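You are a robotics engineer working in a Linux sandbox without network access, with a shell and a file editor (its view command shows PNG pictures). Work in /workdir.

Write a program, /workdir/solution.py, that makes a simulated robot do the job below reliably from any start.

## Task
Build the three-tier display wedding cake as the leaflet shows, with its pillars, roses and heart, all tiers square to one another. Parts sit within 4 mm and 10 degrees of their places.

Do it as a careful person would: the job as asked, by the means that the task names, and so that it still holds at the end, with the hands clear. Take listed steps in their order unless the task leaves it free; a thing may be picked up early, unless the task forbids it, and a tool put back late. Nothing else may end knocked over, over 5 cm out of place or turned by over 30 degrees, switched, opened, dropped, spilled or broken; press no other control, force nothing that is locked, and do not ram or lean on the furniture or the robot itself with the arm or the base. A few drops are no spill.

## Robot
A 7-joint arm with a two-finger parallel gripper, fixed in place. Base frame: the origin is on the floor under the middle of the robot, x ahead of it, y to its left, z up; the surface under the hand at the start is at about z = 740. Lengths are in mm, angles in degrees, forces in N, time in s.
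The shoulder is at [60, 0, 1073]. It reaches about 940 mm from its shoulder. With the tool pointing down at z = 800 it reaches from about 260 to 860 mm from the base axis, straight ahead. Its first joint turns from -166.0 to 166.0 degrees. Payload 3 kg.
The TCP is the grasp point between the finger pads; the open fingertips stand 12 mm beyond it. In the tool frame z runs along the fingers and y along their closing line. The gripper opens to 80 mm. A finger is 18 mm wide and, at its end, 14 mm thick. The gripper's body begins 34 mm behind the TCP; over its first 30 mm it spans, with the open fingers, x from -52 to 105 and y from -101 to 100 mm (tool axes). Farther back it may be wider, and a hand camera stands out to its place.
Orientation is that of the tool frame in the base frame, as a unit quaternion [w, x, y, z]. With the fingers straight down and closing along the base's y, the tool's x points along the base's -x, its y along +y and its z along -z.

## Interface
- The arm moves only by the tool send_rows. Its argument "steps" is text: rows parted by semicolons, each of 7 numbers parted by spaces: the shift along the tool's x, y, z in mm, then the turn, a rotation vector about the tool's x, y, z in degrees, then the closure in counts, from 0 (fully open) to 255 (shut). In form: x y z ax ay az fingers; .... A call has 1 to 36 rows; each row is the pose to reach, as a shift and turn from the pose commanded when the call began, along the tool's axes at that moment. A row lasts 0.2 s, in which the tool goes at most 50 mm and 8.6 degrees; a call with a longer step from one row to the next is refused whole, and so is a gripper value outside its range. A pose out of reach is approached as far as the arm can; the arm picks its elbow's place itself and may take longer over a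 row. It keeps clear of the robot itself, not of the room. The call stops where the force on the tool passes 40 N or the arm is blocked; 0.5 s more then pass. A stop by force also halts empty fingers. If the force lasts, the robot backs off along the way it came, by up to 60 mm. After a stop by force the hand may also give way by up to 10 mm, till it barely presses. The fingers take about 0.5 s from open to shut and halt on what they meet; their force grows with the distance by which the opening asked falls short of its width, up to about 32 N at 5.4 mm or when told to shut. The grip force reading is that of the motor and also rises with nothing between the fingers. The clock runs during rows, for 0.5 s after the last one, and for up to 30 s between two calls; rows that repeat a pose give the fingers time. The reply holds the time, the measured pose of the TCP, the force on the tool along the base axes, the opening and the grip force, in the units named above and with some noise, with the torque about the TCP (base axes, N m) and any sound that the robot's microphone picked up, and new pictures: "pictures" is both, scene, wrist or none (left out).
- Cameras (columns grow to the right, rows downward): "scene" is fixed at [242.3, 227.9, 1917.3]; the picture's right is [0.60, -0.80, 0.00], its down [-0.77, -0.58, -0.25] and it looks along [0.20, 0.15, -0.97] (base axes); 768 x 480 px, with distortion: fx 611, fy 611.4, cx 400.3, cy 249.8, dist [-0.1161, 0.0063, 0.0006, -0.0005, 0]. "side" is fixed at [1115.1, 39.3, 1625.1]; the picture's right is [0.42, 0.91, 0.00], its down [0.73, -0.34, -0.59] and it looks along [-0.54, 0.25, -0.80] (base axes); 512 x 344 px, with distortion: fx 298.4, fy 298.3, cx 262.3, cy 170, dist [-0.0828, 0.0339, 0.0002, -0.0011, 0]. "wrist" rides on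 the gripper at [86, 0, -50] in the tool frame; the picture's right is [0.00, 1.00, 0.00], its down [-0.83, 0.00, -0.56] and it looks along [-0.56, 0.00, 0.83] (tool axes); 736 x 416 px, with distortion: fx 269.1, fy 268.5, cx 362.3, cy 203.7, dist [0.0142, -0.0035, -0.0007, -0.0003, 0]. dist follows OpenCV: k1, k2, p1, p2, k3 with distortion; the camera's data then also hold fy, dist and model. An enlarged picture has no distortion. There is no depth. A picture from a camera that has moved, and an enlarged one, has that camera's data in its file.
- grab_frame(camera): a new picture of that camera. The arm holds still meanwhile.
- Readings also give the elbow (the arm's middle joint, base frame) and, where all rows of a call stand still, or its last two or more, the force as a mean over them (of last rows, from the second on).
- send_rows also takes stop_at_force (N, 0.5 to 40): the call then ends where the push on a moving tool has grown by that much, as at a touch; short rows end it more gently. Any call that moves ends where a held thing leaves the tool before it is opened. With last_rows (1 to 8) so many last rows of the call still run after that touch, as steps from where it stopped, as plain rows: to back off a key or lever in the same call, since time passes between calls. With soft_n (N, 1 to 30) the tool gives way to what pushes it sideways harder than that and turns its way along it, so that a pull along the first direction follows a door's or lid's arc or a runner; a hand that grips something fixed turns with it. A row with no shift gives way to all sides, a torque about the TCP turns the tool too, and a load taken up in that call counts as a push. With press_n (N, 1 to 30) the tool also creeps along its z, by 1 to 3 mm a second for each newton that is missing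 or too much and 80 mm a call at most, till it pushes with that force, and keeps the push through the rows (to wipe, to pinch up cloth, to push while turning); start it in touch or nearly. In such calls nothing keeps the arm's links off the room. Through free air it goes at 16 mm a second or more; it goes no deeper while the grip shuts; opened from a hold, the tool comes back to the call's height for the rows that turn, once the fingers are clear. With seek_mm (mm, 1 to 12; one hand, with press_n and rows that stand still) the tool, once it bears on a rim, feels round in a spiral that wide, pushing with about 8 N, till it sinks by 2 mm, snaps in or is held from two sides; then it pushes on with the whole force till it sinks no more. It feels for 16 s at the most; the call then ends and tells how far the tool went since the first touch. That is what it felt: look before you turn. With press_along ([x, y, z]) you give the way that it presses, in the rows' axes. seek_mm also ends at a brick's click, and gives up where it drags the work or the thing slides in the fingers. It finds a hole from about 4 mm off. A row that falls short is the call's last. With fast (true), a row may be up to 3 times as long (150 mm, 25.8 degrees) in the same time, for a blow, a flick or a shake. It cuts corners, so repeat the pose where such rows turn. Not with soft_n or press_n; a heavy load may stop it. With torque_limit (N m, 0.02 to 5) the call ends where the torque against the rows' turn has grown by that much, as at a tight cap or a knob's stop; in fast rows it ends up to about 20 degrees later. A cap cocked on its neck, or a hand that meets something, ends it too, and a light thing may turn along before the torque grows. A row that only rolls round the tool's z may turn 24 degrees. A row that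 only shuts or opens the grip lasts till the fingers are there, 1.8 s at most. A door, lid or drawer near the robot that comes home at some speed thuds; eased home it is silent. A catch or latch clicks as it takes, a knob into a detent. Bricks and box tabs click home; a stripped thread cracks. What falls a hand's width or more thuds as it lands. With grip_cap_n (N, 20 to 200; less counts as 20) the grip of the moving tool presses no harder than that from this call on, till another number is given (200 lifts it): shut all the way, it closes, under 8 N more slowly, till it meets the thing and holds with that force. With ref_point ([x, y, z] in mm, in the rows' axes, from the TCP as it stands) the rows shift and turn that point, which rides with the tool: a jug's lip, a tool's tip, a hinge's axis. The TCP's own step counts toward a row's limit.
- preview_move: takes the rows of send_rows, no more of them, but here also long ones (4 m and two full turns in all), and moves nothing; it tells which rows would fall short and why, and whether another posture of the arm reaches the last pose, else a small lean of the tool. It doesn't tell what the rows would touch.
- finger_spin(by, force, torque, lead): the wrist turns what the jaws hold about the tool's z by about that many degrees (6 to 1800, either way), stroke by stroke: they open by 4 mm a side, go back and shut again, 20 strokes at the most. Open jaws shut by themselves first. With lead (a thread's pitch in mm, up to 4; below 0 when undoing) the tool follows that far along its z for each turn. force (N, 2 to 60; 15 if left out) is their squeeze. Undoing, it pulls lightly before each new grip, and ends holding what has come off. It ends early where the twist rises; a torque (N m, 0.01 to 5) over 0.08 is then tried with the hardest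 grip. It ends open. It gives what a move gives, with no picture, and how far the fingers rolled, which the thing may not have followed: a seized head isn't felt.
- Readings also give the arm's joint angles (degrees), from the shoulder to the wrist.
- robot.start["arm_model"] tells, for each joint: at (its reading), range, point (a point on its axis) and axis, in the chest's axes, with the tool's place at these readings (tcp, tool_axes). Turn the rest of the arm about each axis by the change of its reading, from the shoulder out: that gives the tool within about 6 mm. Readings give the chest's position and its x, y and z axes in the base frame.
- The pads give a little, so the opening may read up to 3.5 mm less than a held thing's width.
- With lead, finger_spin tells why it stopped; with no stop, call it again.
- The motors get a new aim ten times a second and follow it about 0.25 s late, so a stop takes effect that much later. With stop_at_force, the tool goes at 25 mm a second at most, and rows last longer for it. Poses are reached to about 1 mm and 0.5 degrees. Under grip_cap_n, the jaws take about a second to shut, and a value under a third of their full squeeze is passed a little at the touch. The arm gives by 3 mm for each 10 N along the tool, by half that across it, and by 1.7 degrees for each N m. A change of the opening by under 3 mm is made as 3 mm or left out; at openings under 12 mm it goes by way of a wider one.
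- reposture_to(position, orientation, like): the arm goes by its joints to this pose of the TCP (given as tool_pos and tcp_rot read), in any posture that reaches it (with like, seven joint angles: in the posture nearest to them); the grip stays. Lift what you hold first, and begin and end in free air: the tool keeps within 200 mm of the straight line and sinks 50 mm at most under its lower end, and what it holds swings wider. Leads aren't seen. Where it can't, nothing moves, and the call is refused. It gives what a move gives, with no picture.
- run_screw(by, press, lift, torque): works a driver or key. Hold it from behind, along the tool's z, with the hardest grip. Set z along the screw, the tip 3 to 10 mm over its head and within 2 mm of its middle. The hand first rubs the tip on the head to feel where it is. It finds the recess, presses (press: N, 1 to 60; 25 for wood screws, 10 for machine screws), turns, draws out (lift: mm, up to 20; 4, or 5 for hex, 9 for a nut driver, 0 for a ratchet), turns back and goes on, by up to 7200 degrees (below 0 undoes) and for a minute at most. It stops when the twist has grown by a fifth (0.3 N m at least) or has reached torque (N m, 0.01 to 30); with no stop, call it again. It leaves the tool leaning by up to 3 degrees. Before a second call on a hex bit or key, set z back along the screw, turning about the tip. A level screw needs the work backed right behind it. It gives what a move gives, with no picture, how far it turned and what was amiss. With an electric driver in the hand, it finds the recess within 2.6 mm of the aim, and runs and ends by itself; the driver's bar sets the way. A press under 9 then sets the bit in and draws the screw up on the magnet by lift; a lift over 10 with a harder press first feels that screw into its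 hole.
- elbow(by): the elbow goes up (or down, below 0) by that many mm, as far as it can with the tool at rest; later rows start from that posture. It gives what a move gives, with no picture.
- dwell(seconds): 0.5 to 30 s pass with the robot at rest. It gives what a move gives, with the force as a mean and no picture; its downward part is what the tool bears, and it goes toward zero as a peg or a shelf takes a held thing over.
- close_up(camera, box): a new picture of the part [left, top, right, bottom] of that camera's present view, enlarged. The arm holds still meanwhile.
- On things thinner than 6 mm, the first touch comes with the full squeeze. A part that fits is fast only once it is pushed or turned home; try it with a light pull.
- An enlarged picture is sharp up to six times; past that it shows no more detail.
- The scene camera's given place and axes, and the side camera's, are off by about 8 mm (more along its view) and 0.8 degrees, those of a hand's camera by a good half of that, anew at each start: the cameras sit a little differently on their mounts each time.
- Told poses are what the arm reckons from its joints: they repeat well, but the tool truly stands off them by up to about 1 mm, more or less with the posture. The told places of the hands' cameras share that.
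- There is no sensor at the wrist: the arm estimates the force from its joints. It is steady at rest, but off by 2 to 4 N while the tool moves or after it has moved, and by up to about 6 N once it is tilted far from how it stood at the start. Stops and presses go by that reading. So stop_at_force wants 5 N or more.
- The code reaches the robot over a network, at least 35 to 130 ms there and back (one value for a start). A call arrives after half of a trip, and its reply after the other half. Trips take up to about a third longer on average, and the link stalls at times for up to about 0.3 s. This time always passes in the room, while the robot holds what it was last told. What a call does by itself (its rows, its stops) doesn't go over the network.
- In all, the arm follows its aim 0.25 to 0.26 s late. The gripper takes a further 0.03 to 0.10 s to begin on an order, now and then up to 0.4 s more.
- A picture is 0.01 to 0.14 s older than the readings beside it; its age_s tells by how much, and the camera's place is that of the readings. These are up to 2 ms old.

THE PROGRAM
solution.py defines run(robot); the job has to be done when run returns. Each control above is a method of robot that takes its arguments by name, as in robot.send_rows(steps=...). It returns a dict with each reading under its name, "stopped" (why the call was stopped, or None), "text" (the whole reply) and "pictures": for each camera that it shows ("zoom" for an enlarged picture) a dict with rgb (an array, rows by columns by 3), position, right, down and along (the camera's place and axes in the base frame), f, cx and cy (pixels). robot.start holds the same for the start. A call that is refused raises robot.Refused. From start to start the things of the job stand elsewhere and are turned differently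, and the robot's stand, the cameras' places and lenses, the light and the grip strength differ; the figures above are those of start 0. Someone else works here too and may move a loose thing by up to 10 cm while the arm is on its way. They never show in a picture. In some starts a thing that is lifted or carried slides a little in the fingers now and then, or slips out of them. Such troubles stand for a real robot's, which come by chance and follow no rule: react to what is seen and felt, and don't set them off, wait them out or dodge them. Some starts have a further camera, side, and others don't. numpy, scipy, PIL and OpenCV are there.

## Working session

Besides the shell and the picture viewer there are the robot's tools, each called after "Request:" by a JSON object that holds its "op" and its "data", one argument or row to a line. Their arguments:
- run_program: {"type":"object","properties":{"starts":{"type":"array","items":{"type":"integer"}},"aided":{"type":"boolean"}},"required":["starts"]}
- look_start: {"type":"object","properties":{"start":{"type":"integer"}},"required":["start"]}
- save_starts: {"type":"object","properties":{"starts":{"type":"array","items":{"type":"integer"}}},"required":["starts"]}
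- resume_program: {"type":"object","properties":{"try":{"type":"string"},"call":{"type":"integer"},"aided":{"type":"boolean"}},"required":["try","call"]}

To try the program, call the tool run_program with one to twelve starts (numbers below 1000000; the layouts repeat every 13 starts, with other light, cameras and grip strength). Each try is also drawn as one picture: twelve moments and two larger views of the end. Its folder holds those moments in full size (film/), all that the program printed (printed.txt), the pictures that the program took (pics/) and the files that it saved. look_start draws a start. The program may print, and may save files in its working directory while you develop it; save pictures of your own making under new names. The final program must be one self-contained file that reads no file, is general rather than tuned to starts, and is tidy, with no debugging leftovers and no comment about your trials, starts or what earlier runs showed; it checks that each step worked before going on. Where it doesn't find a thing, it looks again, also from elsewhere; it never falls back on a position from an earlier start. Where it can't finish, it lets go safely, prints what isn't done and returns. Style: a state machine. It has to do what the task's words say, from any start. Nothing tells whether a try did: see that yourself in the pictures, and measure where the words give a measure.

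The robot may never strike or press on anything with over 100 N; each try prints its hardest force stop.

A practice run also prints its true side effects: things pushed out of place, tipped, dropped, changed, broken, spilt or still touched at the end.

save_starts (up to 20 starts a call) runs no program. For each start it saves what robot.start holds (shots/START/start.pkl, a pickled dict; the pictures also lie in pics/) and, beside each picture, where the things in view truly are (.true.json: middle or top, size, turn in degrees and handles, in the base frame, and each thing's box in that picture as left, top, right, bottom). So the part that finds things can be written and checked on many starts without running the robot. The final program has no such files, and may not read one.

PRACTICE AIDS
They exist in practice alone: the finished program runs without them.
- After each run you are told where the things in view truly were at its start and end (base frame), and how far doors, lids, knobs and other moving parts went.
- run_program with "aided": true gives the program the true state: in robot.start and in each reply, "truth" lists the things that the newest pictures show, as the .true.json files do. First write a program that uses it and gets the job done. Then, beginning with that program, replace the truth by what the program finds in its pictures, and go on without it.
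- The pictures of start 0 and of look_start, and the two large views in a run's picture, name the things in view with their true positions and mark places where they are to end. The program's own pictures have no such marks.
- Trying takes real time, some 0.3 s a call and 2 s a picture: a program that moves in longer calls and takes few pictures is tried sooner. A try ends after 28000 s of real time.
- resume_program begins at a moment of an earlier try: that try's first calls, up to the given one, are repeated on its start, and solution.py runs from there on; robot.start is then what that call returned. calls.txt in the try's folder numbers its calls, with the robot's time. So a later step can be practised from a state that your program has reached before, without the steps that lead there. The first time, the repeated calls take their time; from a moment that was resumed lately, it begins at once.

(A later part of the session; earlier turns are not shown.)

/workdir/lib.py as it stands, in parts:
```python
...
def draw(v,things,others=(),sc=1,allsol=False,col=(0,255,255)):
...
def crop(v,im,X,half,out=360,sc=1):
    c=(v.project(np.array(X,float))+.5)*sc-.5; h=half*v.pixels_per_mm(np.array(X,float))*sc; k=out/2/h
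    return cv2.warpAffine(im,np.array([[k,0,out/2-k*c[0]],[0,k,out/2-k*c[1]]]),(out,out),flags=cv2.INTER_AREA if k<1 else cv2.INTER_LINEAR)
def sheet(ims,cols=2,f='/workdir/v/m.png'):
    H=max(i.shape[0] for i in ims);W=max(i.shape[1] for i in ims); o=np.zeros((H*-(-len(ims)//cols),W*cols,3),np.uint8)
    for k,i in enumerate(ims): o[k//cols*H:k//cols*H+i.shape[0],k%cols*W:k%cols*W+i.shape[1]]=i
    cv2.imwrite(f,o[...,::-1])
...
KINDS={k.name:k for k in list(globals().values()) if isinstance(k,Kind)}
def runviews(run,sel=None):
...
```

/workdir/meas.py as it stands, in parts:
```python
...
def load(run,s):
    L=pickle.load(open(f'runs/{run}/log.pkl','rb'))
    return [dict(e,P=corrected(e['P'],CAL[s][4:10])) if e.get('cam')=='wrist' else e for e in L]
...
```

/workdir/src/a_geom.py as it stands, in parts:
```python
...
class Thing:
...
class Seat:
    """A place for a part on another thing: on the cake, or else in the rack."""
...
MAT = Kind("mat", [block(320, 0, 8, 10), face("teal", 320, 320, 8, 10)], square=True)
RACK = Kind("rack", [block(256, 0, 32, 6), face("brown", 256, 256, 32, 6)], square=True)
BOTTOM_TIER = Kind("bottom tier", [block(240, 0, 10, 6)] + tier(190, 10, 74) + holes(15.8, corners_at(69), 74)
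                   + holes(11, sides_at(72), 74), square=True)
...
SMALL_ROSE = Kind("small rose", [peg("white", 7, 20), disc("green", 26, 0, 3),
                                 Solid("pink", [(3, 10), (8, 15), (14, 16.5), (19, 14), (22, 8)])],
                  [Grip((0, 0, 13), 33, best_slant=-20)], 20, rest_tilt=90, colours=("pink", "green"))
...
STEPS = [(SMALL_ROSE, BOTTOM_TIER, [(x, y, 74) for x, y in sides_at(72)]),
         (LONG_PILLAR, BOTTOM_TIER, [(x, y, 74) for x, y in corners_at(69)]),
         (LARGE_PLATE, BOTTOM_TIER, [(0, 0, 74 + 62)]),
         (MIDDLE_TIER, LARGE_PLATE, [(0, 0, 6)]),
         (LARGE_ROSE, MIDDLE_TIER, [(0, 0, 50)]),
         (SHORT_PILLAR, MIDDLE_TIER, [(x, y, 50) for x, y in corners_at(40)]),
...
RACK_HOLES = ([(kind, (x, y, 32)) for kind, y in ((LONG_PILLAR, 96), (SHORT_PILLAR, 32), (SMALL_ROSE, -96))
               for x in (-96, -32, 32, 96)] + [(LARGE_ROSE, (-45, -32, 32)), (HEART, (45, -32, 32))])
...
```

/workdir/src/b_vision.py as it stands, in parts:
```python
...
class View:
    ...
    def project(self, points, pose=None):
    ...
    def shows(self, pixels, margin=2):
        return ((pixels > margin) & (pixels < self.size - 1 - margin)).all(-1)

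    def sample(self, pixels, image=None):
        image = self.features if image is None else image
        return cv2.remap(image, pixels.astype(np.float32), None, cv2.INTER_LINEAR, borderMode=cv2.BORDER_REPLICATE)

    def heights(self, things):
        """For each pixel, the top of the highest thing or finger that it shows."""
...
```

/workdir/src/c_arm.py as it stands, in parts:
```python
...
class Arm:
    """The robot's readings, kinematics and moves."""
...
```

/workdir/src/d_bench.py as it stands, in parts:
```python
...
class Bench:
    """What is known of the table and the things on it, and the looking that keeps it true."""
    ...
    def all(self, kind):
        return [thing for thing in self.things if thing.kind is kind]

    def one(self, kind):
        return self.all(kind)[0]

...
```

Request:
{"op": "run_program", "data": {
  "starts": [0,1,2,4,5,6,7,8,9,10,11,12]
}}

```text
start 0: the program ran to its end; ended at 127 s after 55 calls; force stops 0; side effects: none; picture: runs/011_start0/film.png
truly, at the start (base frame, mm): bottom tier middle [491.0, 400.0, 777.0], turned -45.0 degrees; small sugar rose middle [51.0, 635.0, 761.0], turned 63.0 degrees; long pillar middle [251.0, 714.0, 795.0], turned -43.0 degrees; short pillar middle [207.0, 668.0, 790.0], turned -43.0 degrees; small sugar rose middle [345.0, 456.0, 756.0], turned -134.0 degrees; long pillar middle [297.0, 670.0, 795.0], turned -43.0 degrees; short pillar middle [253.0, 624.0, 790.0], turned -43.0 degrees; small sugar rose middle [212.0, 487.0, 773.0], turned -43.0 degrees; long pillar middle [344.0, 626.0, 795.0], turned -43.0 degrees; short pillar middle [300.0, 580.0, 790.0], turned -43.0 degrees; small sugar rose middle [348.0, 347.0, 754.0], turned 46.0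 degrees; long pillar middle [390.0, 582.0, 795.0], turned -43.0 degrees; short pillar middle [346.0, 536.0, 790.0], turned -43.0 degrees; large separator plate middle [829.0, 172.0, 763.0], turned -35.0 degrees; middle tier middle [595.0, 135.0, 773.0], turned -35.0 degrees; large sugar rose middle [200.0, 586.0, 779.0], turned -43.0 degrees
truly, at the end (base frame, mm): bottom tier middle [491.0, 400.0, 777.0], turned -45.0 degrees; small sugar rose middle [51.0, 635.0, 761.0], turned 63.0 degrees; long pillar middle [251.0, 714.0, 795.0], turned -43.0 degrees; short pillar middle [207.0, 668.0, 790.0], turned -43.0 degrees; small sugar rose middle [345.0, 456.0, 756.0], turned -134.0 degrees; long pillar middle [297.0, 670.0, 795.0], turned -43.0 degrees; short pillar middle [253.0, 624.0, 790.0], turned -43.0 degrees; small sugar rose middle [212.0, 487.0, 773.0], turned -43.0 degrees; long pillar middle [344.0, 626.0, 795.0], turned -43.0 degrees; short pillar middle [300.0, 580.0, 790.0], turned -43.0 degrees; small sugar rose middle [348.0, 347.0, 754.0], turned 46.0 degrees; long pillar middle [390.0, 582.0, 795.0], turned -43.0 degrees; short pillar middle [346.0, 536.0, 790.0], turned -43.0 degrees; large separator plate middle [829.0, 172.0, 763.0], turned -35.0 degrees; middle tier middle [595.0, 135.0, 773.0], turned -35.0 degrees; large sugar rose middle [200.0, 586.0, 779.0], turned -43.0 degrees
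{} 41.127696227

start 1: the program ran to its end; ended at 354 s after 161 calls; force stops 0; side effects: none; picture: runs/011_start1/film.png
truly, at the start (base frame, mm): bottom tier middle [491.0, 314.0, 777.0], turned -46.0 degrees; small sugar rose middle [100.0, 498.0, 773.0], turned 69.0 degrees; long pillar middle [269.0, 652.0, 795.0], turned -45.0 degrees; short pillar middle [223.0, 607.0, 790.0], turned -45.0 degrees; small sugar rose middle [73.0, 636.0, 757.0], turned 66.0 degrees; long pillar middle [314.0, 607.0, 795.0], turned -45.0 degrees; short pillar middle [269.0, 561.0, 790.0], turned -45.0 degrees; small sugar rose middle [123.0, 396.0, 761.0], turned -42.0 degrees; long pillar middle [359.0, 561.0, 795.0], turned -45.0 degrees; short pillar middle [314.0, 516.0, 790.0], turned -45.0 degrees; small sugar rose middle [272.0, 333.0, 773.0], turned -100.0 degrees; long pillar middle [404.0, 516.0, 795.0], turned -45.0 degrees; short pillar middle [359.0, 471.0, 790.0], turned -45.0 degrees; large separator plate middle [804.0, 83.0, 763.0], turned -42.0 degrees; middle tier middle [590.0, 97.0, 773.0], turned -36.0 degrees; large sugar rose middle [214.0, 525.0, 779.0], turned -45.0 degrees
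truly, at the end (base frame, mm): bottom tier middle [491.0, 314.0, 777.0], turned -46.0 degrees; small sugar rose middle [100.0, 498.0, 773.0], turned 69.0 degrees; long pillar middle [269.0, 652.0, 795.0], turned -45.0 degrees; short pillar middle [223.0, 607.0, 790.0], turned -45.0 degrees; small sugar rose middle [73.0, 636.0, 757.0], turned 66.0 degrees; long pillar middle [314.0, 607.0, 795.0], turned -45.0 degrees; short pillar middle [269.0, 561.0, 790.0], turned -45.0 degrees; small sugar rose middle [123.0, 396.0, 761.0], turned -42.0 degrees; long pillar middle [359.0, 561.0, 795.0], turned -45.0 degrees; short pillar middle [314.0, 516.0, 790.0], turned -45.0 degrees; small sugar rose middle [272.0, 333.0, 773.0], turned -100.0 degrees; long pillar middle [404.0, 516.0, 795.0], turned -45.0 degrees; short pillar middle [359.0, 471.0, 790.0], turned -45.0 degrees; large separator plate middle [804.0, 83.0, 763.0], turned -42.0 degrees; middle tier middle [590.0, 97.0, 773.0], turned -36.0 degrees; large sugar rose middle [214.0, 525.0, 779.0], turned -45.0 degrees
{'long pillar': -4, 'short pillar': -3} 85.305627232

start 2: the program ran to its end; ended at 82 s after 36 calls; force stops 0; side effects: none; picture: runs/011_start2/film.png
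truly, at the start (base frame, mm): bottom tier middle [559.0, 413.0, 777.0], turned -36.0 degrees; small sugar rose middle [101.0, 662.0, 757.0], turned 47.0 degrees; long pillar middle [339.0, 723.0, 795.0], turned -45.0 degrees; short pillar middle [294.0, 677.0, 790.0], turned -45.0 degrees; small sugar rose middle [249.0, 542.0, 773.0], turned -45.0 degrees; long pillar middle [385.0, 677.0, 795.0], turned -45.0 degrees; short pillar middle [339.0, 632.0, 790.0], turned -45.0 degrees; small sugar rose middle [294.0, 496.0, 773.0], turned -45.0 degrees; long pillar middle [430.0, 632.0, 795.0], turned -45.0 degrees; short pillar middle [385.0, 587.0, 790.0], turned -45.0 degrees; small sugar rose middle [339.0, 451.0, 773.0], turned -45.0 degrees; long pillar middle [475.0, 587.0, 795.0], turned -45.0 degrees; short pillar middle [430.0, 542.0, 790.0], turned -45.0 degrees; large separator plate middle [868.0, 180.0, 763.0], turned -109.0 degrees; middle tier middle [624.0, 150.0, 773.0], turned -42.0 degrees; large sugar rose middle [285.0, 596.0, 779.0], turned -45.0 degrees
truly, at the end (base frame, mm): bottom tier middle [559.0, 413.0, 777.0], turned -36.0 degrees; small sugar rose middle [101.0, 662.0, 757.0], turned 47.0 degrees; long pillar middle [339.0, 723.0, 795.0], turned -45.0 degrees; short pillar middle [294.0, 677.0, 790.0], turned -45.0 degrees; small sugar rose middle [249.0, 542.0, 773.0], turned -45.0 degrees; long pillar middle [385.0, 677.0, 795.0], turned -45.0 degrees; short pillar middle [339.0, 632.0, 790.0], turned -45.0 degrees; small sugar rose middle [294.0, 496.0, 773.0], turned -45.0 degrees; long pillar middle [430.0, 632.0, 795.0], turned -45.0 degrees; short pillar middle [385.0, 587.0, 790.0], turned -45.0 degrees; small sugar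 rose middle [339.0, 451.0, 773.0], turned -45.0 degrees; long pillar middle [475.0, 587.0, 795.0], turned -45.0 degrees; short pillar middle [430.0, 542.0, 790.0], turned -45.0 degrees; large separator plate middle [868.0, 180.0, 763.0], turned -109.0 degrees; middle tier middle [624.0, 150.0, 773.0], turned -42.0 degrees; large sugar rose middle [285.0, 596.0, 779.0], turned -45.0 degrees
{} 28.80516712

start 4: the program ran to its end; ended at 113 s after 48 calls; force stops 0; side effects: none; picture: runs/011_start4/film.png
truly, at the start (base frame, mm): bottom tier middle [563.0, 482.0, 777.0], turned -45.0 degrees; small sugar rose middle [143.0, 589.0, 761.0], turned -89.0 degrees; long pillar middle [339.0, 793.0, 795.0], turned -45.0 degrees; short pillar middle [294.0, 748.0, 790.0], turned -45.0 degrees; small sugar rose middle [249.0, 612.0, 773.0], turned -45.0 degrees; long pillar middle [385.0, 748.0, 795.0], turned -45.0 degrees; short pillar middle [339.0, 703.0, 790.0], turned -45.0 degrees; small sugar rose middle [294.0, 567.0, 773.0], turned -45.0 degrees; long pillar middle [430.0, 703.0, 795.0], turned -45.0 degrees; short pillar middle [385.0, 658.0, 790.0], turned -45.0 degrees; small sugar rose middle [382.0, 435.0, 761.0], turned 150.0 degrees; long pillar middle [475.0, 658.0, 795.0], turned -45.0 degrees; short pillar middle [430.0, 612.0, 790.0], turned -45.0 degrees; large separator plate middle [896.0, 197.0, 763.0], turned -60.0 degrees; middle tier middle [631.0, 215.0, 773.0], turned -2.0 degrees; large sugar rose middle [285.0, 667.0, 779.0], turned -45.0 degrees
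truly, at the end (base frame, mm): bottom tier middle [563.0, 482.0, 777.0], turned -45.0 degrees; small sugar rose middle [143.0, 589.0, 761.0], turned -89.0 degrees; long pillar middle [339.0, 793.0, 795.0], turned -45.0 degrees; short pillar middle [294.0, 748.0, 790.0], turned -45.0 degrees; small sugar rose middle [249.0, 612.0, 773.0], turned -45.0 degrees; long pillar middle [385.0, 748.0, 795.0], turned -45.0 degrees; short pillar middle [339.0, 703.0, 790.0], turned -45.0 degrees; small sugar rose middle [294.0, 567.0, 773.0], turned -45.0 degrees; long pillar middle [430.0, 703.0, 795.0], turned -45.0 degrees; short pillar middle [385.0, 658.0, 790.0], turned -45.0 degrees; small sugar rose middle [382.0, 435.0, 761.0], turned 150.0 degrees; long pillar middle [475.0, 658.0, 795.0], turned -45.0 degrees; short pillar middle [430.0, 612.0, 790.0], turned -45.0 degrees; large separator plate middle [896.0, 197.0, 763.0], turned -60.0 degrees; middle tier middle [631.0, 215.0, 773.0], turned -2.0 degrees; large sugar rose middle [285.0, 667.0, 779.0], turned -45.0 degrees
{} 43.725469609

start 5: the program ran to its end; ended at 94 s after 43 calls; force stops 0; side effects: none; picture: runs/011_start5/film.png
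truly, at the start (base frame, mm): bottom tier middle [415.0, 330.0, 777.0], turned -45.0 degrees; small sugar rose middle [51.0, 509.0, 773.0], turned -48.0 degrees; long pillar middle [193.0, 638.0, 795.0], turned -48.0 degrees; short pillar middle [146.0, 595.0, 790.0], turned -48.0 degrees; small sugar rose middle [40.0, 622.0, 761.0], turned -118.0 degrees; long pillar middle [236.0, 591.0, 795.0], turned -48.0 degrees; short pillar middle [189.0, 548.0, 790.0], turned -48.0 degrees; small sugar rose middle [138.0, 414.0, 773.0], turned -48.0 degrees; long pillar middle [279.0, 544.0, 795.0], turned -48.0 degrees; short pillar middle [232.0, 500.0, 790.0], turned -48.0 degrees; small sugar rose middle [181.0, 367.0, 773.0], turned -48.0 degrees; long pillar middle [322.0, 496.0, 795.0], turned -48.0 degrees; short pillar middle [275.0, 453.0, 790.0], turned -48.0 degrees; large separator plate middle [721.0, 86.0, 763.0], turned -43.0 degrees; middle tier middle [501.0, 45.0, 773.0], turned -23.0 degrees; large sugar rose middle [133.0, 514.0, 779.0], turned -48.0 degrees
truly, at the end (base frame, mm): bottom tier middle [415.0, 330.0, 777.0], turned -45.0 degrees; small sugar rose middle [51.0, 509.0, 773.0], turned -48.0 degrees; long pillar middle [193.0, 638.0, 795.0], turned -48.0 degrees; short pillar middle [146.0, 595.0, 790.0], turned -48.0 degrees; small sugar rose middle [40.0, 622.0, 761.0], turned -118.0 degrees; long pillar middle [236.0, 591.0, 795.0], turned -48.0 degrees; short pillar middle [189.0, 548.0, 790.0], turned -48.0 degrees; small sugar rose middle [138.0, 414.0, 773.0], turned -48.0 degrees; long pillar middle [279.0, 544.0, 795.0], turned -48.0 degrees; short pillar middle [232.0, 500.0, 790.0], turned -48.0 degrees; small sugar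 rose middle [181.0, 367.0, 773.0], turned -48.0 degrees; long pillar middle [322.0, 496.0, 795.0], turned -48.0 degrees; short pillar middle [275.0, 453.0, 790.0], turned -48.0 degrees; large separator plate middle [721.0, 86.0, 763.0], turned -43.0 degrees; middle tier middle [501.0, 45.0, 773.0], turned -23.0 degrees; large sugar rose middle [133.0, 514.0, 779.0], turned -48.0 degrees
{} 32.163406076

start 6: the program ran to its end; ended at 115 s after 52 calls; force stops 0; side effects: none; picture: runs/011_start6/film.png
truly, at the start (base frame, mm): bottom tier middle [359.0, 471.0, 777.0], turned -48.0 degrees; small sugar rose middle [-8.0, 658.0, 773.0], turned -45.0 degrees; long pillar middle [127.0, 793.0, 795.0], turned -45.0 degrees; short pillar middle [82.0, 748.0, 790.0], turned -45.0 degrees; small sugar rose middle [37.0, 612.0, 773.0], turned -45.0 degrees; long pillar middle [173.0, 748.0, 795.0], turned -45.0 degrees; short pillar middle [127.0, 703.0, 790.0], turned -45.0 degrees; small sugar rose middle [204.0, 522.0, 756.0], turned -137.0 degrees; long pillar middle [218.0, 703.0, 795.0], turned -45.0 degrees; short pillar middle [173.0, 658.0, 790.0], turned -45.0 degrees; small sugar rose middle [270.0, 592.0, 753.0], turned -151.0 degrees; long pillar middle [263.0, 658.0, 795.0], turned -45.0 degrees; short pillar middle [218.0, 612.0, 790.0], turned -45.0 degrees; large separator plate middle [673.0, 221.0, 763.0], turned -150.0 degrees; middle tier middle [431.0, 210.0, 773.0], turned -51.0 degrees; large sugar rose middle [73.0, 667.0, 779.0], turned -45.0 degrees
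truly, at the end (base frame, mm): bottom tier middle [359.0, 471.0, 777.0], turned -48.0 degrees; small sugar rose middle [-8.0, 658.0, 773.0], turned -45.0 degrees; long pillar middle [127.0, 793.0, 795.0], turned -45.0 degrees; short pillar middle [82.0, 748.0, 790.0], turned -45.0 degrees; small sugar rose middle [37.0, 612.0, 773.0], turned -45.0 degrees; long pillar middle [173.0, 748.0, 795.0], turned -45.0 degrees; short pillar middle [127.0, 703.0, 790.0], turned -45.0 degrees; small sugar rose middle [204.0, 522.0, 756.0], turned -137.0 degrees; long pillar middle [218.0, 703.0, 795.0], turned -45.0 degrees; short pillar middle [173.0, 658.0, 790.0], turned -45.0 degrees; small sugar rose middle [270.0, 592.0, 753.0], turned -151.0 degrees; long pillar middle [263.0, 658.0, 795.0], turned -45.0 degrees; short pillar middle [218.0, 612.0, 790.0], turned -45.0 degrees; large separator plate middle [673.0, 221.0, 763.0], turned -150.0 degrees; middle tier middle [431.0, 210.0, 773.0], turned -51.0 degrees; large sugar rose middle [73.0, 667.0, 779.0], turned -45.0 degrees
{} 42.517517365

start 7: the program ran to its end; ended at 150 s after 66 calls; force stops 0; side effects: none; picture: runs/011_start7/film.png
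truly, at the start (base frame, mm): bottom tier middle [456.0, 435.0, 777.0], turned -45.0 degrees; small sugar rose middle [105.0, 634.0, 773.0], turned -46.0 degrees; long pillar middle [242.0, 768.0, 795.0], turned -46.0 degrees; short pillar middle [196.0, 723.0, 790.0], turned -46.0 degrees; small sugar rose middle [150.0, 588.0, 773.0], turned -46.0 degrees; long pillar middle [287.0, 722.0, 795.0], turned -46.0 degrees; short pillar middle [241.0, 677.0, 790.0], turned -46.0 degrees; small sugar rose middle [81.0, 785.0, 757.0], turned 51.0 degrees; long pillar middle [332.0, 676.0, 795.0], turned -46.0 degrees; short pillar middle [286.0, 632.0, 790.0], turned -46.0 degrees; small sugar rose middle [274.0, 456.0, 756.0], turned -134.0 degrees; long pillar middle [376.0, 631.0, 795.0], turned -46.0 degrees; short pillar middle [331.0, 586.0, 790.0], turned -46.0 degrees; large separator plate middle [803.0, 202.0, 763.0], turned -44.0 degrees; middle tier middle [540.0, 217.0, 773.0], turned -72.0 degrees; large sugar rose middle [186.0, 642.0, 779.0], turned -46.0 degrees
truly, at the end (base frame, mm): bottom tier middle [456.0, 435.0, 777.0], turned -45.0 degrees; small sugar rose middle [105.0, 634.0, 773.0], turned -46.0 degrees; long pillar middle [242.0, 768.0, 795.0], turned -46.0 degrees; short pillar middle [196.0, 723.0, 790.0], turned -46.0 degrees; small sugar rose middle [150.0, 588.0, 773.0], turned -46.0 degrees; long pillar middle [287.0, 722.0, 795.0], turned -46.0 degrees; short pillar middle [241.0, 677.0, 790.0], turned -46.0 degrees; small sugar rose middle [81.0, 785.0, 757.0], turned 51.0 degrees; long pillar middle [332.0, 676.0, 795.0], turned -46.0 degrees; short pillar middle [286.0, 632.0, 790.0], turned -46.0 degrees; small sugar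 rose middle [274.0, 456.0, 756.0], turned -134.0 degrees; long pillar middle [376.0, 631.0, 795.0], turned -46.0 degrees; short pillar middle [331.0, 586.0, 790.0], turned -46.0 degrees; large separator plate middle [803.0, 202.0, 763.0], turned -44.0 degrees; middle tier middle [540.0, 217.0, 773.0], turned -72.0 degrees; large sugar rose middle [186.0, 642.0, 779.0], turned -46.0 degrees
{} 45.053384835

start 8: the program ran to its end; ended at 158 s after 67 calls; force stops 0; side effects: none; picture: runs/011_start8/film.png
truly, at the start (base frame, mm): bottom tier middle [403.0, 331.0, 777.0], turned -41.0 degrees; small sugar rose middle [1.0, 631.0, 757.0], turned -126.0 degrees; long pillar middle [198.0, 652.0, 795.0], turned -45.0 degrees; short pillar middle [153.0, 607.0, 790.0], turned -45.0 degrees; small sugar rose middle [107.0, 471.0, 773.0], turned -45.0 degrees; long pillar middle [243.0, 607.0, 795.0], turned -45.0 degrees; short pillar middle [198.0, 561.0, 790.0], turned -45.0 degrees; small sugar rose middle [153.0, 426.0, 773.0], turned -45.0 degrees; long pillar middle [289.0, 561.0, 795.0], turned -45.0 degrees; short pillar middle [243.0, 516.0, 790.0], turned -45.0 degrees; small sugar rose middle [139.0, 310.0, 761.0], turned -28.0 degrees; long pillar middle [334.0, 516.0, 795.0], turned -45.0 degrees; short pillar middle [288.0, 471.0, 790.0], turned -45.0 degrees; large separator plate middle [752.0, 72.0, 763.0], turned -50.0 degrees; middle tier middle [516.0, 96.0, 773.0], turned -50.0 degrees; large sugar rose middle [144.0, 525.0, 779.0], turned -45.0 degrees
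truly, at the end (base frame, mm): bottom tier middle [403.0, 331.0, 777.0], turned -41.0 degrees; small sugar rose middle [1.0, 631.0, 757.0], turned -126.0 degrees; long pillar middle [198.0, 652.0, 795.0], turned -45.0 degrees; short pillar middle [153.0, 607.0, 790.0], turned -45.0 degrees; small sugar rose middle [107.0, 471.0, 773.0], turned -45.0 degrees; long pillar middle [243.0, 607.0, 795.0], turned -45.0 degrees; short pillar middle [198.0, 561.0, 790.0], turned -45.0 degrees; small sugar rose middle [153.0, 426.0, 773.0], turned -45.0 degrees; long pillar middle [289.0, 561.0, 795.0], turned -45.0 degrees; short pillar middle [243.0, 516.0, 790.0], turned -45.0 degrees; small sugar rose middle [139.0, 310.0, 761.0], turned -28.0 degrees; long pillar middle [334.0, 516.0, 795.0], turned -45.0 degrees; short pillar middle [288.0, 471.0, 790.0], turned -45.0 degrees; large separator plate middle [752.0, 72.0, 763.0], turned -50.0 degrees; middle tier middle [516.0, 96.0, 773.0], turned -50.0 degrees; large sugar rose middle [144.0, 525.0, 779.0], turned -45.0 degrees
{'small rose': -1} 45.75434336

start 9: the program ran to its end; ended at 115 s after 50 calls; force stops 0; side effects: none; picture: runs/011_start9/film.png
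truly, at the start (base frame, mm): bottom tier middle [385.0, 364.0, 777.0], turned -45.0 degrees; small sugar rose middle [251.0, 432.0, 756.0], turned -135.0 degrees; long pillar middle [170.0, 690.0, 795.0], turned -48.0 degrees; short pillar middle [123.0, 646.0, 790.0], turned -48.0 degrees; small sugar rose middle [71.0, 513.0, 773.0], turned -48.0 degrees; long pillar middle [213.0, 642.0, 795.0], turned -48.0 degrees; short pillar middle [166.0, 599.0, 790.0], turned -48.0 degrees; small sugar rose middle [-26.0, 634.0, 761.0], turned -106.0 degrees; long pillar middle [256.0, 595.0, 795.0], turned -48.0 degrees; short pillar middle [209.0, 552.0, 790.0], turned -48.0 degrees; small sugar rose middle [157.0, 418.0, 773.0], turned -48.0 degrees; long pillar middle [299.0, 547.0, 795.0], turned -48.0 degrees; short pillar middle [252.0, 504.0, 790.0], turned -48.0 degrees; large separator plate middle [717.0, 136.0, 763.0], turned -178.0 degrees; middle tier middle [429.0, 89.0, 773.0], turned -139.0 degrees; large sugar rose middle [109.0, 566.0, 779.0], turned -48.0 degrees
truly, at the end (base frame, mm): bottom tier middle [385.0, 364.0, 777.0], turned -45.0 degrees; small sugar rose middle [251.0, 432.0, 756.0], turned -135.0 degrees; long pillar middle [170.0, 690.0, 795.0], turned -48.0 degrees; short pillar middle [123.0, 646.0, 790.0], turned -48.0 degrees; small sugar rose middle [71.0, 513.0, 773.0], turned -48.0 degrees; long pillar middle [213.0, 642.0, 795.0], turned -48.0 degrees; short pillar middle [166.0, 599.0, 790.0], turned -48.0 degrees; small sugar rose middle [-26.0, 634.0, 761.0], turned -106.0 degrees; long pillar middle [256.0, 595.0, 795.0], turned -48.0 degrees; short pillar middle [209.0, 552.0, 790.0], turned -48.0 degrees; small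 sugar rose middle [157.0, 418.0, 773.0], turned -48.0 degrees; long pillar middle [299.0, 547.0, 795.0], turned -48.0 degrees; short pillar middle [252.0, 504.0, 790.0], turned -48.0 degrees; large separator plate middle [717.0, 136.0, 763.0], turned -178.0 degrees; middle tier middle [429.0, 89.0, 773.0], turned -139.0 degrees; large sugar rose middle [109.0, 566.0, 779.0], turned -48.0 degrees
{} 36.780163828

start 10: the program crashed; ended at 36 s after 24 calls; force stops 0; side effects: none; picture: runs/011_start10/film.png
truly, at the start (base frame, mm): bottom tier middle [521.0, 442.0, 777.0], turned -47.0 degrees; small sugar rose middle [85.0, 659.0, 761.0], turned 99.0 degrees; long pillar middle [274.0, 761.0, 795.0], turned -36.0 degrees; short pillar middle [236.0, 710.0, 790.0], turned -36.0 degrees; small sugar rose middle [212.0, 569.0, 773.0], turned -36.0 degrees; long pillar middle [326.0, 723.0, 795.0], turned -36.0 degrees; short pillar middle [288.0, 672.0, 790.0], turned -36.0 degrees; small sugar rose middle [263.0, 531.0, 773.0], turned -36.0 degrees; long pillar middle [377.0, 685.0, 795.0], turned -36.0 degrees; short pillar middle [339.0, 634.0, 790.0], turned -36.0 degrees; small sugar rose middle [315.0, 493.0, 773.0], turned -36.0 degrees; long pillar middle [429.0, 647.0, 795.0], turned -36.0 degrees; short pillar middle [391.0, 596.0, 790.0], turned -36.0 degrees; large separator plate middle [835.0, 190.0, 763.0], turned -45.0 degrees; middle tier middle [597.0, 223.0, 773.0], turned 39.0 degrees; large sugar rose middle [239.0, 628.0, 779.0], turned -36.0 degrees
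truly, at the end (base frame, mm): bottom tier middle [521.0, 442.0, 777.0], turned -47.0 degrees; small sugar rose middle [85.0, 659.0, 761.0], turned 99.0 degrees; long pillar middle [274.0, 761.0, 795.0], turned -36.0 degrees; short pillar middle [236.0, 710.0, 790.0], turned -36.0 degrees; small sugar rose middle [212.0, 569.0, 773.0], turned -36.0 degrees; long pillar middle [326.0, 723.0, 795.0], turned -36.0 degrees; short pillar middle [288.0, 672.0, 790.0], turned -36.0 degrees; small sugar rose middle [263.0, 531.0, 773.0], turned -36.0 degrees; long pillar middle [377.0, 685.0, 795.0], turned -36.0 degrees; short pillar middle [339.0, 634.0, 790.0], turned -36.0 degrees; small sugar rose middle [315.0, 493.0, 773.0], turned -36.0 degrees; long pillar middle [429.0, 647.0, 795.0], turned -36.0 degrees; short pillar middle [391.0, 596.0, 790.0], turned -36.0 degrees; large separator plate middle [835.0, 190.0, 763.0], turned -45.0 degrees; middle tier middle [597.0, 223.0, 773.0], turned 39.0 degrees; large sugar rose middle [239.0, 628.0, 779.0], turned -36.0 degrees
Traceback (most recent call last):
  File "solution.py", line 1365, in run
    V=b.start_survey(); LOG['tag']='stock'
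  File "solution.py", line 1027, in start_survey
    self.calibrate(self.things[-1])
    ~~~~~~~~~~~~~~^^^^^^^^^^^^^^^^^
  File "solution.py", line 997, in calibrate
    raise Trouble("the bottom tier was not seen well enough")
<run_path>.Trouble: the bottom tier was not seen well enough

start 11: the program crashed; ended at 177 s after 77 calls; force stops 0; side effects: none; picture: runs/011_start11/film.png
truly, at the start (base frame, mm): bottom tier middle [483.0, 416.0, 777.0], turned -46.0 degrees; small sugar rose middle [112.0, 629.0, 772.0], turned -44.0 degrees; long pillar middle [282.0, 729.0, 795.0], turned -49.0 degrees; short pillar middle [234.0, 687.0, 790.0], turned -49.0 degrees; small sugar rose middle [180.0, 555.0, 773.0], turned -49.0 degrees; long pillar middle [325.0, 681.0, 795.0], turned -49.0 degrees; short pillar middle [277.0, 639.0, 790.0], turned -49.0 degrees; small sugar rose middle [131.0, 447.0, 762.0], turned -159.0 degrees; long pillar middle [367.0, 633.0, 795.0], turned -49.0 degrees; short pillar middle [319.0, 591.0, 790.0], turned -49.0 degrees; small sugar rose middle [146.0, 777.0, 756.0], turned 41.0 degrees; long pillar middle [409.0, 585.0, 795.0], turned -49.0 degrees; short pillar middle [361.0, 543.0, 790.0], turned -49.0 degrees; large separator plate middle [813.0, 149.0, 763.0], turned -46.0 degrees; middle tier middle [572.0, 122.0, 773.0], turned 14.0 degrees; large sugar rose middle [220.0, 607.0, 779.0], turned -49.0 degrees
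truly, at the end (base frame, mm): bottom tier middle [483.0, 416.0, 777.0], turned -46.0 degrees; small sugar rose middle [112.0, 629.0, 772.0], turned -44.0 degrees; long pillar middle [282.0, 729.0, 795.0], turned -49.0 degrees; short pillar middle [234.0, 687.0, 790.0], turned -49.0 degrees; small sugar rose middle [180.0, 555.0, 773.0], turned -49.0 degrees; long pillar middle [325.0, 681.0, 795.0], turned -49.0 degrees; short pillar middle [277.0, 639.0, 790.0], turned -49.0 degrees; small sugar rose middle [131.0, 447.0, 762.0], turned -159.0 degrees; long pillar middle [367.0, 633.0, 795.0], turned -49.0 degrees; short pillar middle [319.0, 591.0, 790.0], turned -49.0 degrees; small sugar rose middle [146.0, 777.0, 756.0], turned 41.0 degrees; long pillar middle [409.0, 585.0, 795.0], turned -49.0 degrees; short pillar middle [361.0, 543.0, 790.0], turned -49.0 degrees; large separator plate middle [813.0, 149.0, 763.0], turned -46.0 degrees; middle tier middle [572.0, 122.0, 773.0], turned 14.0 degrees; large sugar rose middle [220.0, 607.0, 779.0], turned -49.0 degrees
Traceback (most recent call last):
  File "solution.py", line 1366, in run
    b.take_stock(V)
    ~~~~~~~~~~~~^^^
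  File "solution.py", line 1156, in take_stock
    self.inspect(kind, spot)
    ~~~~~~~~~~~~^^^^^^^^^^^^
  File "solution.py", line 1345, in g
    try: r=f(*a,**k)
           ~^^^^^^^^
  File "solution.py", line 1123, in inspect
    views = self.look_round(thing)
  File "solution.py", line 911, in look_round
    self.face(thing.middle, 170 + thing.kind.radius / 2, yaw, slant, [thing], views)
    ~~~~~~~~~^^^^^^^^^^^^^^^^^^^^^^^^^^^^^^^^^^^^^^^^^^^^^^^^^^^^^^^^^^^^^^^^^^^^^^^
  File "solution.py", line 947, in face
    raise Trouble("no place to look from")
<run_path>.Trouble: no place to look from

start 12: the program ran to its end; ended at 119 s after 54 calls; force stops 0; side effects: none; picture: runs/011_start12/film.png
truly, at the start (base frame, mm): bottom tier middle [519.0, 408.0, 777.0], turned 45.0 degrees; small sugar rose middle [262.0, 410.0, 773.0], turned 54.0 degrees; long pillar middle [281.0, 726.0, 795.0], turned -47.0 degrees; short pillar middle [234.0, 683.0, 790.0], turned -47.0 degrees; small sugar rose middle [183.0, 549.0, 773.0], turned -47.0 degrees; long pillar middle [324.0, 679.0, 795.0], turned -47.0 degrees; short pillar middle [277.0, 636.0, 790.0], turned -47.0 degrees; small sugar rose middle [52.0, 689.0, 757.0], turned 43.0 degrees; long pillar middle [367.0, 632.0, 795.0], turned -47.0 degrees; short pillar middle [320.0, 589.0, 790.0], turned -47.0 degrees; small sugar rose middle [359.0, 448.0, 761.0], turned 48.0 degrees; long pillar middle [411.0, 585.0, 795.0], turned -47.0 degrees; short pillar middle [364.0, 542.0, 790.0], turned -47.0 degrees; large separator plate middle [805.0, 151.0, 763.0], turned -45.0 degrees; middle tier middle [568.0, 154.0, 773.0], turned -45.0 degrees; large sugar rose middle [221.0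, 602.0, 779.0], turned -47.0 degrees
truly, at the end (base frame, mm): bottom tier middle [519.0, 408.0, 777.0], turned 45.0 degrees; small sugar rose middle [262.0, 410.0, 773.0], turned 54.0 degrees; long pillar middle [281.0, 726.0, 795.0], turned -47.0 degrees; short pillar middle [234.0, 683.0, 790.0], turned -47.0 degrees; small sugar rose middle [183.0, 549.0, 773.0], turned -47.0 degrees; long pillar middle [324.0, 679.0, 795.0], turned -47.0 degrees; short pillar middle [277.0, 636.0, 790.0], turned -47.0 degrees; small sugar rose middle [52.0, 689.0, 757.0], turned 43.0 degrees; long pillar middle [367.0, 632.0, 795.0], turned -47.0 degrees; short pillar middle [320.0, 589.0, 790.0], turned -47.0 degrees; small sugar rose middle [359.0, 448.0, 761.0], turned 48.0 degrees; long pillar middle [411.0, 585.0, 795.0], turned -47.0 degrees; short pillar middle [364.0, 542.0, 790.0], turned -47.0 degrees; large separator plate middle [805.0, 151.0, 763.0], turned -45.0 degrees; middle tier middle [568.0, 154.0, 773.0], turned -45.0 degrees; large sugar rose middle [221.0, 602.0, 779.0], turned -47.0 degrees
{} 36.969634486
```

```bash
cd /workdir && grep -E 'find_level (rack|bottom)' runs/011_start10/debug.txt | sed 's/.*, \[v/[v/' | cut -c1-20,110-260; echo; grep -E 'sight , <long|<rack' runs/011_start1/debug.txt | cut -c1-250 | sed 's/\[v0.*\], \[2/[2/' | head -8; echo; grep -E 'spots , small|find_loose small' runs/011_start8/debug.txt | cut -c1-300; echo;  grep -E 'spots|find_loose|<rack' runs/011_start11/debug.txt | cut -c1-250 | head -12;  grep -E 'find_loose small' runs/011_start7/debug.txt | cut -c1-300
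```

```text
[v0, v1, v2], [624. 47.9 tilt 0.0, 0.47]
[v3], [528.09 437.616. ] -> [[522.86 438.94 737.66] yaw -47.9 tilt 0.0, 0.27]
[v4], [528.09 437.616. ] -> [[516.51 439.26 737.66] yaw -47.9 tilt 0.0, 0.25]
[v5], [528.09 437.616. ] -> [[532.77 445.87 737.65] yaw -47.9 tilt 0.0, 0.22]
[v6], [528.09 437.616. ] -> [[514.71 445.72 737.66] yaw -47.9 tilt 0.0, 0.23]
[v7], [528.09 437.616. ] -> [[517.51 438.14 737.66] yaw -47.9 tilt 0.0, 0.25]

[31 v11 cpu18] sight , <long pillar [277.9  644.14 771.75] yaw -45.2 tilt 0.0>, [2, 2, 0.70, 0.70, 0.70, 8], [3, 1.50, 0.80] -> [False, [272.22 649.89 772.13] yaw -44.9 tilt 1.1]
[31 v11 cpu19] sight , <long pillar [322.96 598.69 771.74] yaw -45.2 tilt 0.0>, [2, 2, 0.70, 0.70, 0.70, 8], [3, 1.50, 0.80] -> [False, [321.09 600.7  773.38] yaw -45.5 tilt 0.5]
[31 v11 cpu19] sight , <long pillar [368.02 553.24 771.74] yaw -45.2 tilt 0.0>, [2, 2, 0.70, 0.70, 0.70, 8], [3, 1.50, 0.80] -> [False, [366.7  555.02 774.58] yaw -44.7 tilt 0.3]
[31 v11 cpu19] sight , <long pillar [413.07 507.79 771.73] yaw -45.2 tilt 0.0>, [2, 2, 0.70, 0.70, 0.70, 8], [3, 1.50, 0.80] -> [False, [410.31 510.89 774.19] yaw -44.7 tilt 0.3]
[31 v11 cpu19] sight , <long pillar [588.79 312.06 813.96] yaw -46.2 tilt 0.0>, [2, 2, 0.70, 0.70, 0.70, 8], [3, 1.50, 0.80] -> [False, [587.53 315.59 813.12] yaw -47.0 tilt 1.8]
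[31 v11 cpu20] sight , <long pillar [493.35 411.74 813.96] yaw -46.2 tilt 0.0>, [2, 2, 0.70, 0.70, 0.70, 8], [3, 1.50, 0.80] -> [False, [492.84 414.73 813.83] yaw -46.7 tilt 0.7]
[31 v11 cpu20] sight , <long pillar [393.68 316.3  813.93] yaw -46.2 tilt 0.0>, [2, 2, 0.70, 0.70, 0.70, 8], [3, 1.50, 0.80] -> [False, [392.63 319.74 813.38] yaw -46.4 tilt 1.3]
[31 v11 cpu20] sight , <long pillar [489.11 216.63 813.94] yaw -46.2 tilt 0.0>, [2, 2, 0.70, 0.70, 0.70, 8], [3, 1.50, 0.80] -> [False, [486.48 219.07 813.57] yaw -47.8 tilt 1.1]

[30 v11 cpu23] spots , small rose, [v0, v1, v2, v8, v9, v10] -> [[154.53 423.4  796.4 ], [109.19 468.56 796.4 ], [137.79 310.23 749.74], [443.   440.94 759.83], [420.34 457.87 774.83], [160.45 293.3  781.74], [129.03 448.8  813.4 ]]
[38 v14 cpu28] find_loose small rose, [v11, v12, v13], .., [ 0.11 -0.16], [137.79 310.23 749.74] -> [[138.62 309.41 762.2 ] yaw 151.1 tilt 178.4, 0.56, 0.96]
[47 v17 cpu33] find_loose small rose, [v14, v15, v16], .., [ 0.11 -0.16], [443.   440.94 759.83] -> [[430.44 420.95 762.96] yaw 104.4 tilt 125.7, -0.01, 0.60]
[53 v20 cpu38] find_loose small rose, [v17, v18, v19], .., [ 0.11 -0.16], [420.34 457.87 774.83] -> [[400.8  443.96 774.19] yaw -15.0 tilt 123.7, 0.01, 0.88]
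[60 v23 cpu42] find_loose small rose, [v20, v21, v22], .., [ 0.11 -0.16], [160.45 293.3  781.74] -> [[143.96 311.67 770.21] yaw 166.1 tilt 162.7, 0.11, 0.57]
[67 v26 cpu46] find_loose small rose, [v23, v24, v25], .., [ 0.11 -0.16], [129.03 448.8  813.4 ] -> [[116.51 459.3  790.41] yaw 127.5 tilt 71.6, 0.14, 0.68]

[30 v11 cpu24] spots , small rose, [v0, v1, v2, v8, v9, v10] -> [[180.73 557.59 782.43], [138.42 452.9  750.52], [ 98.63 633.87 765.56], [342.09 430.48 775.63], [124.1  619.76 782.56], [ 70.34 639.5  750.56], [197.73 534.98 814.43]]
[37 v14 cpu27] find_loose small rose, [v11, v12, v13], .., [ 0.18 -0.17], [180.73 557.59 782.43] -> [[180.1  555.42 773.46] yaw 69.2 tilt 6.7, 0.85, 0.96]
[44 v17 cpu31] find_loose small rose, [v14, v15, v16], .., [ 0.18 -0.17], [138.42 452.9  750.52] -> [[131.14 447.26 762.72] yaw -129.4 tilt 139.5, 0.62, 0.95]
[51 v20 cpu35] find_loose small rose, [v17, v18, v19], .., [ 0.18 -0.17], [ 98.63 633.87 765.56] -> [[113.65 629.21 771.91] yaw 68.3 tilt 6.9, 0.83, 0.94]
[58 v23 cpu39] find_loose small rose, [v20, v21, v22], .., [ 0.18 -0.17], [342.09 430.48 775.63] -> [[365.89 421.43 778.82] yaw 133.7 tilt 164.6, -0.14, 0.98]
[64 v26 cpu42] find_loose small rose, [v23, v24, v25], .., [ 0.18 -0.17], [ 70.34 639.5  750.56] -> [[ 95.07 643.32 758.98] yaw -166.6 tilt 91.2, -0.55, 0.35]
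[70 v29 cpu46] find_loose small rose, [v26, v27, v28], .., [ 0.18 -0.17], [197.73 534.98 814.43] -> [[189.76 548.7  792.7 ] yaw 147.4 tilt 54.3, 0.23, 0.62]
[70 v29 cpu46] spots , long pillar, [v0, v1, v2, v8, v9, v10] -> [[777.87 238.61 790.68], [876.53 552.67 750.63], [758.09 218.79 790.68], [361.77 540.81 782.43], [322.01 693.51 797.43], [788.91 498.84 782.61], [808.69 518.66 782.62]]
[77 v32 cpu49] find_loose long pillar, [v29, v30, v31], .., [ 0.18 -0.17], [777.87 238.61 790.68] -> [[769.81 208.19 754.32] yaw -142.5 tilt 98.1, 0.95, 0.18]
[40 v14 cpu27] find_loose small rose, [v11, v12, v13], .., [ 0.13 -0.16], [148.33 589.26 782.3 ] -> [[148.18 587.9  773.5 ] yaw 34.4 tilt 9.3, 0.83, 0.98]
[46 v17 cpu31] find_loose small rose, [v14, v15, v16], .., [ 0.13 -0.16], [103.04 634.49 782.3 ] -> [[103.21 634.13 773.31] yaw 35.6 tilt 8.6, 0.84, 0.97]
[53 v20 cpu36] find_loose small rose, [v17, v18, v19], .., [ 0.13 -0.16], [284.17 447.91 765.45] -> [[272.82 457.31 755.64] yaw 117.3 tilt 90.5, 0.62, 0.97]
[59 v23 cpu40] find_loose small rose, [v20, v21, v22], .., [ 0.13 -0.16], [100.14 773.08 765.52] -> [[ 80.16 785.76 757.49] yaw -51.6 tilt 88.2, 0.65, 0.97]
```

```bash
cd /workdir && cat > t.py <<'EOF'
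from lib import *
ims=[]
V,L=runviews('011_start10',[3,6])
for v in V: ims.append(draw(v,[t for t in v.things if t.kind is BOTTOM_TIER]))
for run,i in (('011_start1',[0,8]),('011_start8',[0,2])):
    V,L=runviews(run,i); T=[Thing(KINDS[n],P) for n,P,_ in L['things']]
    for v in V: ims.append(draw(v,[t for t in T if t.kind in (RACK,MAT,SMALL_ROSE)],T))
sheet(ims,2)
EOF
python3 t.py
```

```text
(no output)
```

View /workdir/v/m.png

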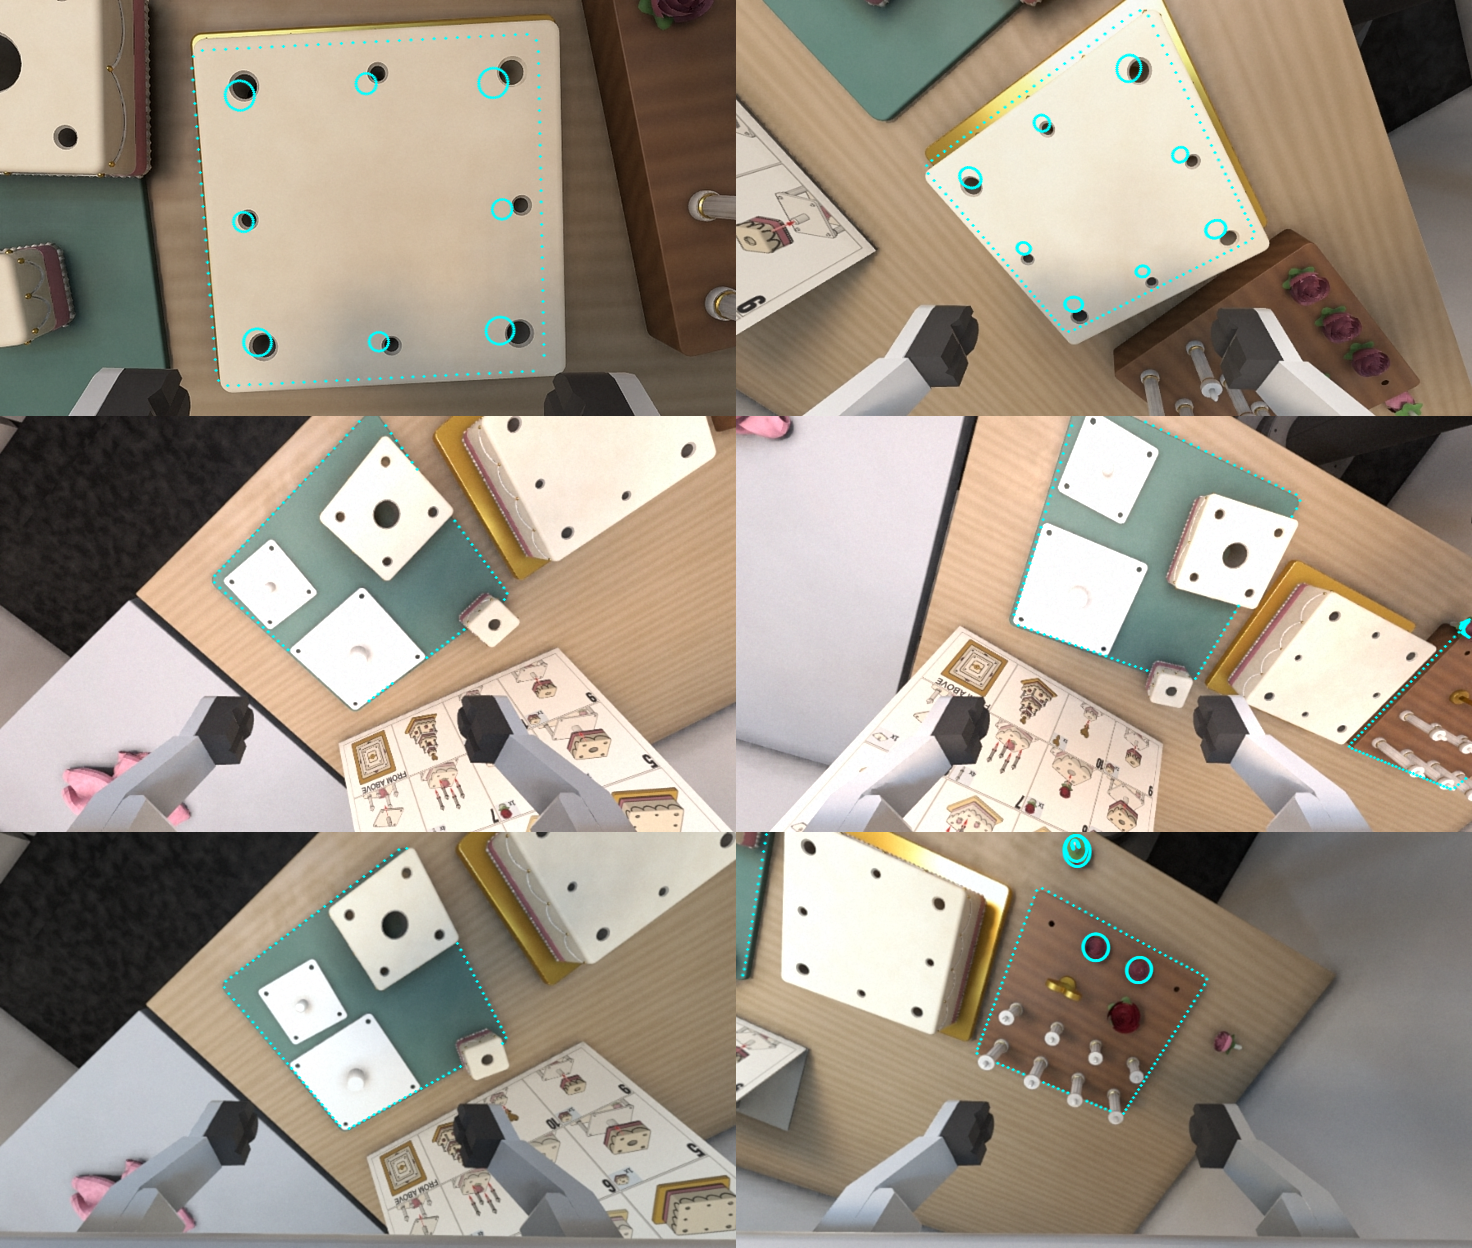

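```bash
cd /workdir && cat >> lib.py <<'EOF'
def bench_of(run,things=None):
    LOG=pickle.load(open(f'/workdir/runs/{run}/log.pkl','rb')); n=int(run.split('start')[1])%13
    class R: start=pickle.load(open(f'/workdir/shots/{n}/start.pkl','rb'))
    if 'start' in LOG: R.start.update(LOG['start'])
    b=Bench(R,Arm(R)); b.offset,b.mount,b.mount_error=LOG['cal']; b.table_tint=LOG['tint']
    items=things or LOG.get('things') or [(n,P,None) for n,P in LOG['views'][-1]['things']]
    b.things=[Thing(KINDS[n],P) for n,P,_ in items]
    if b.all(RACK): b.seats+=[Seat(k,b.one(RACK),p) for k,p in RACK_HOLES]
    for k,h,P in STEPS:
        if b.all(h): b.seats+=[Seat(k,b.one(h),p) for p in P]
    for t,(n,P,s) in zip(b.things,items):
        if s: t.seat=[x for x in b.seats if x.holder.kind.name==s[0] and x.point==s[1] and x.kind is t.kind][0]
    return b
EOF
cat > t.py <<'EOF'
from lib import *
ims=[]
b=bench_of('011_start8')
V,L=runviews('011_start8',[0,1,2,8,9,10])
X=np.array([[1,631,752.]])
for v in V:
    H=v.heights(b.things); px=v.project(X)
    print(px,v.shows(px),v.sample(px[None],H),v.sample(px[None])[0,0,1:]-b.table_tint)
    if v.shows(px)[0]: ims.append(crop(v,v.rgb,X[0],60,300))
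sheet(ims,4)
EOF
python3 t.py
```

```text
[[ 784.8  -219.23]] [False] [[1739.91]] [-0.08  0.11]
[[733.99  92.36]] [False] [[1739.92]] [0.34 0.34]
[[490.02 211.23]] [ True] [[1739.92]] [0.33 0.31]
[[454.06 295.08]] [ True] [[1739.92]] [0.06 0.17]
[[583.82 361.1 ]] [ True] [[1739.92]] [-0.12  0.18]
[[797.39 320.71]] [False] [[1739.92]] [ 0.18 -0.09]
```

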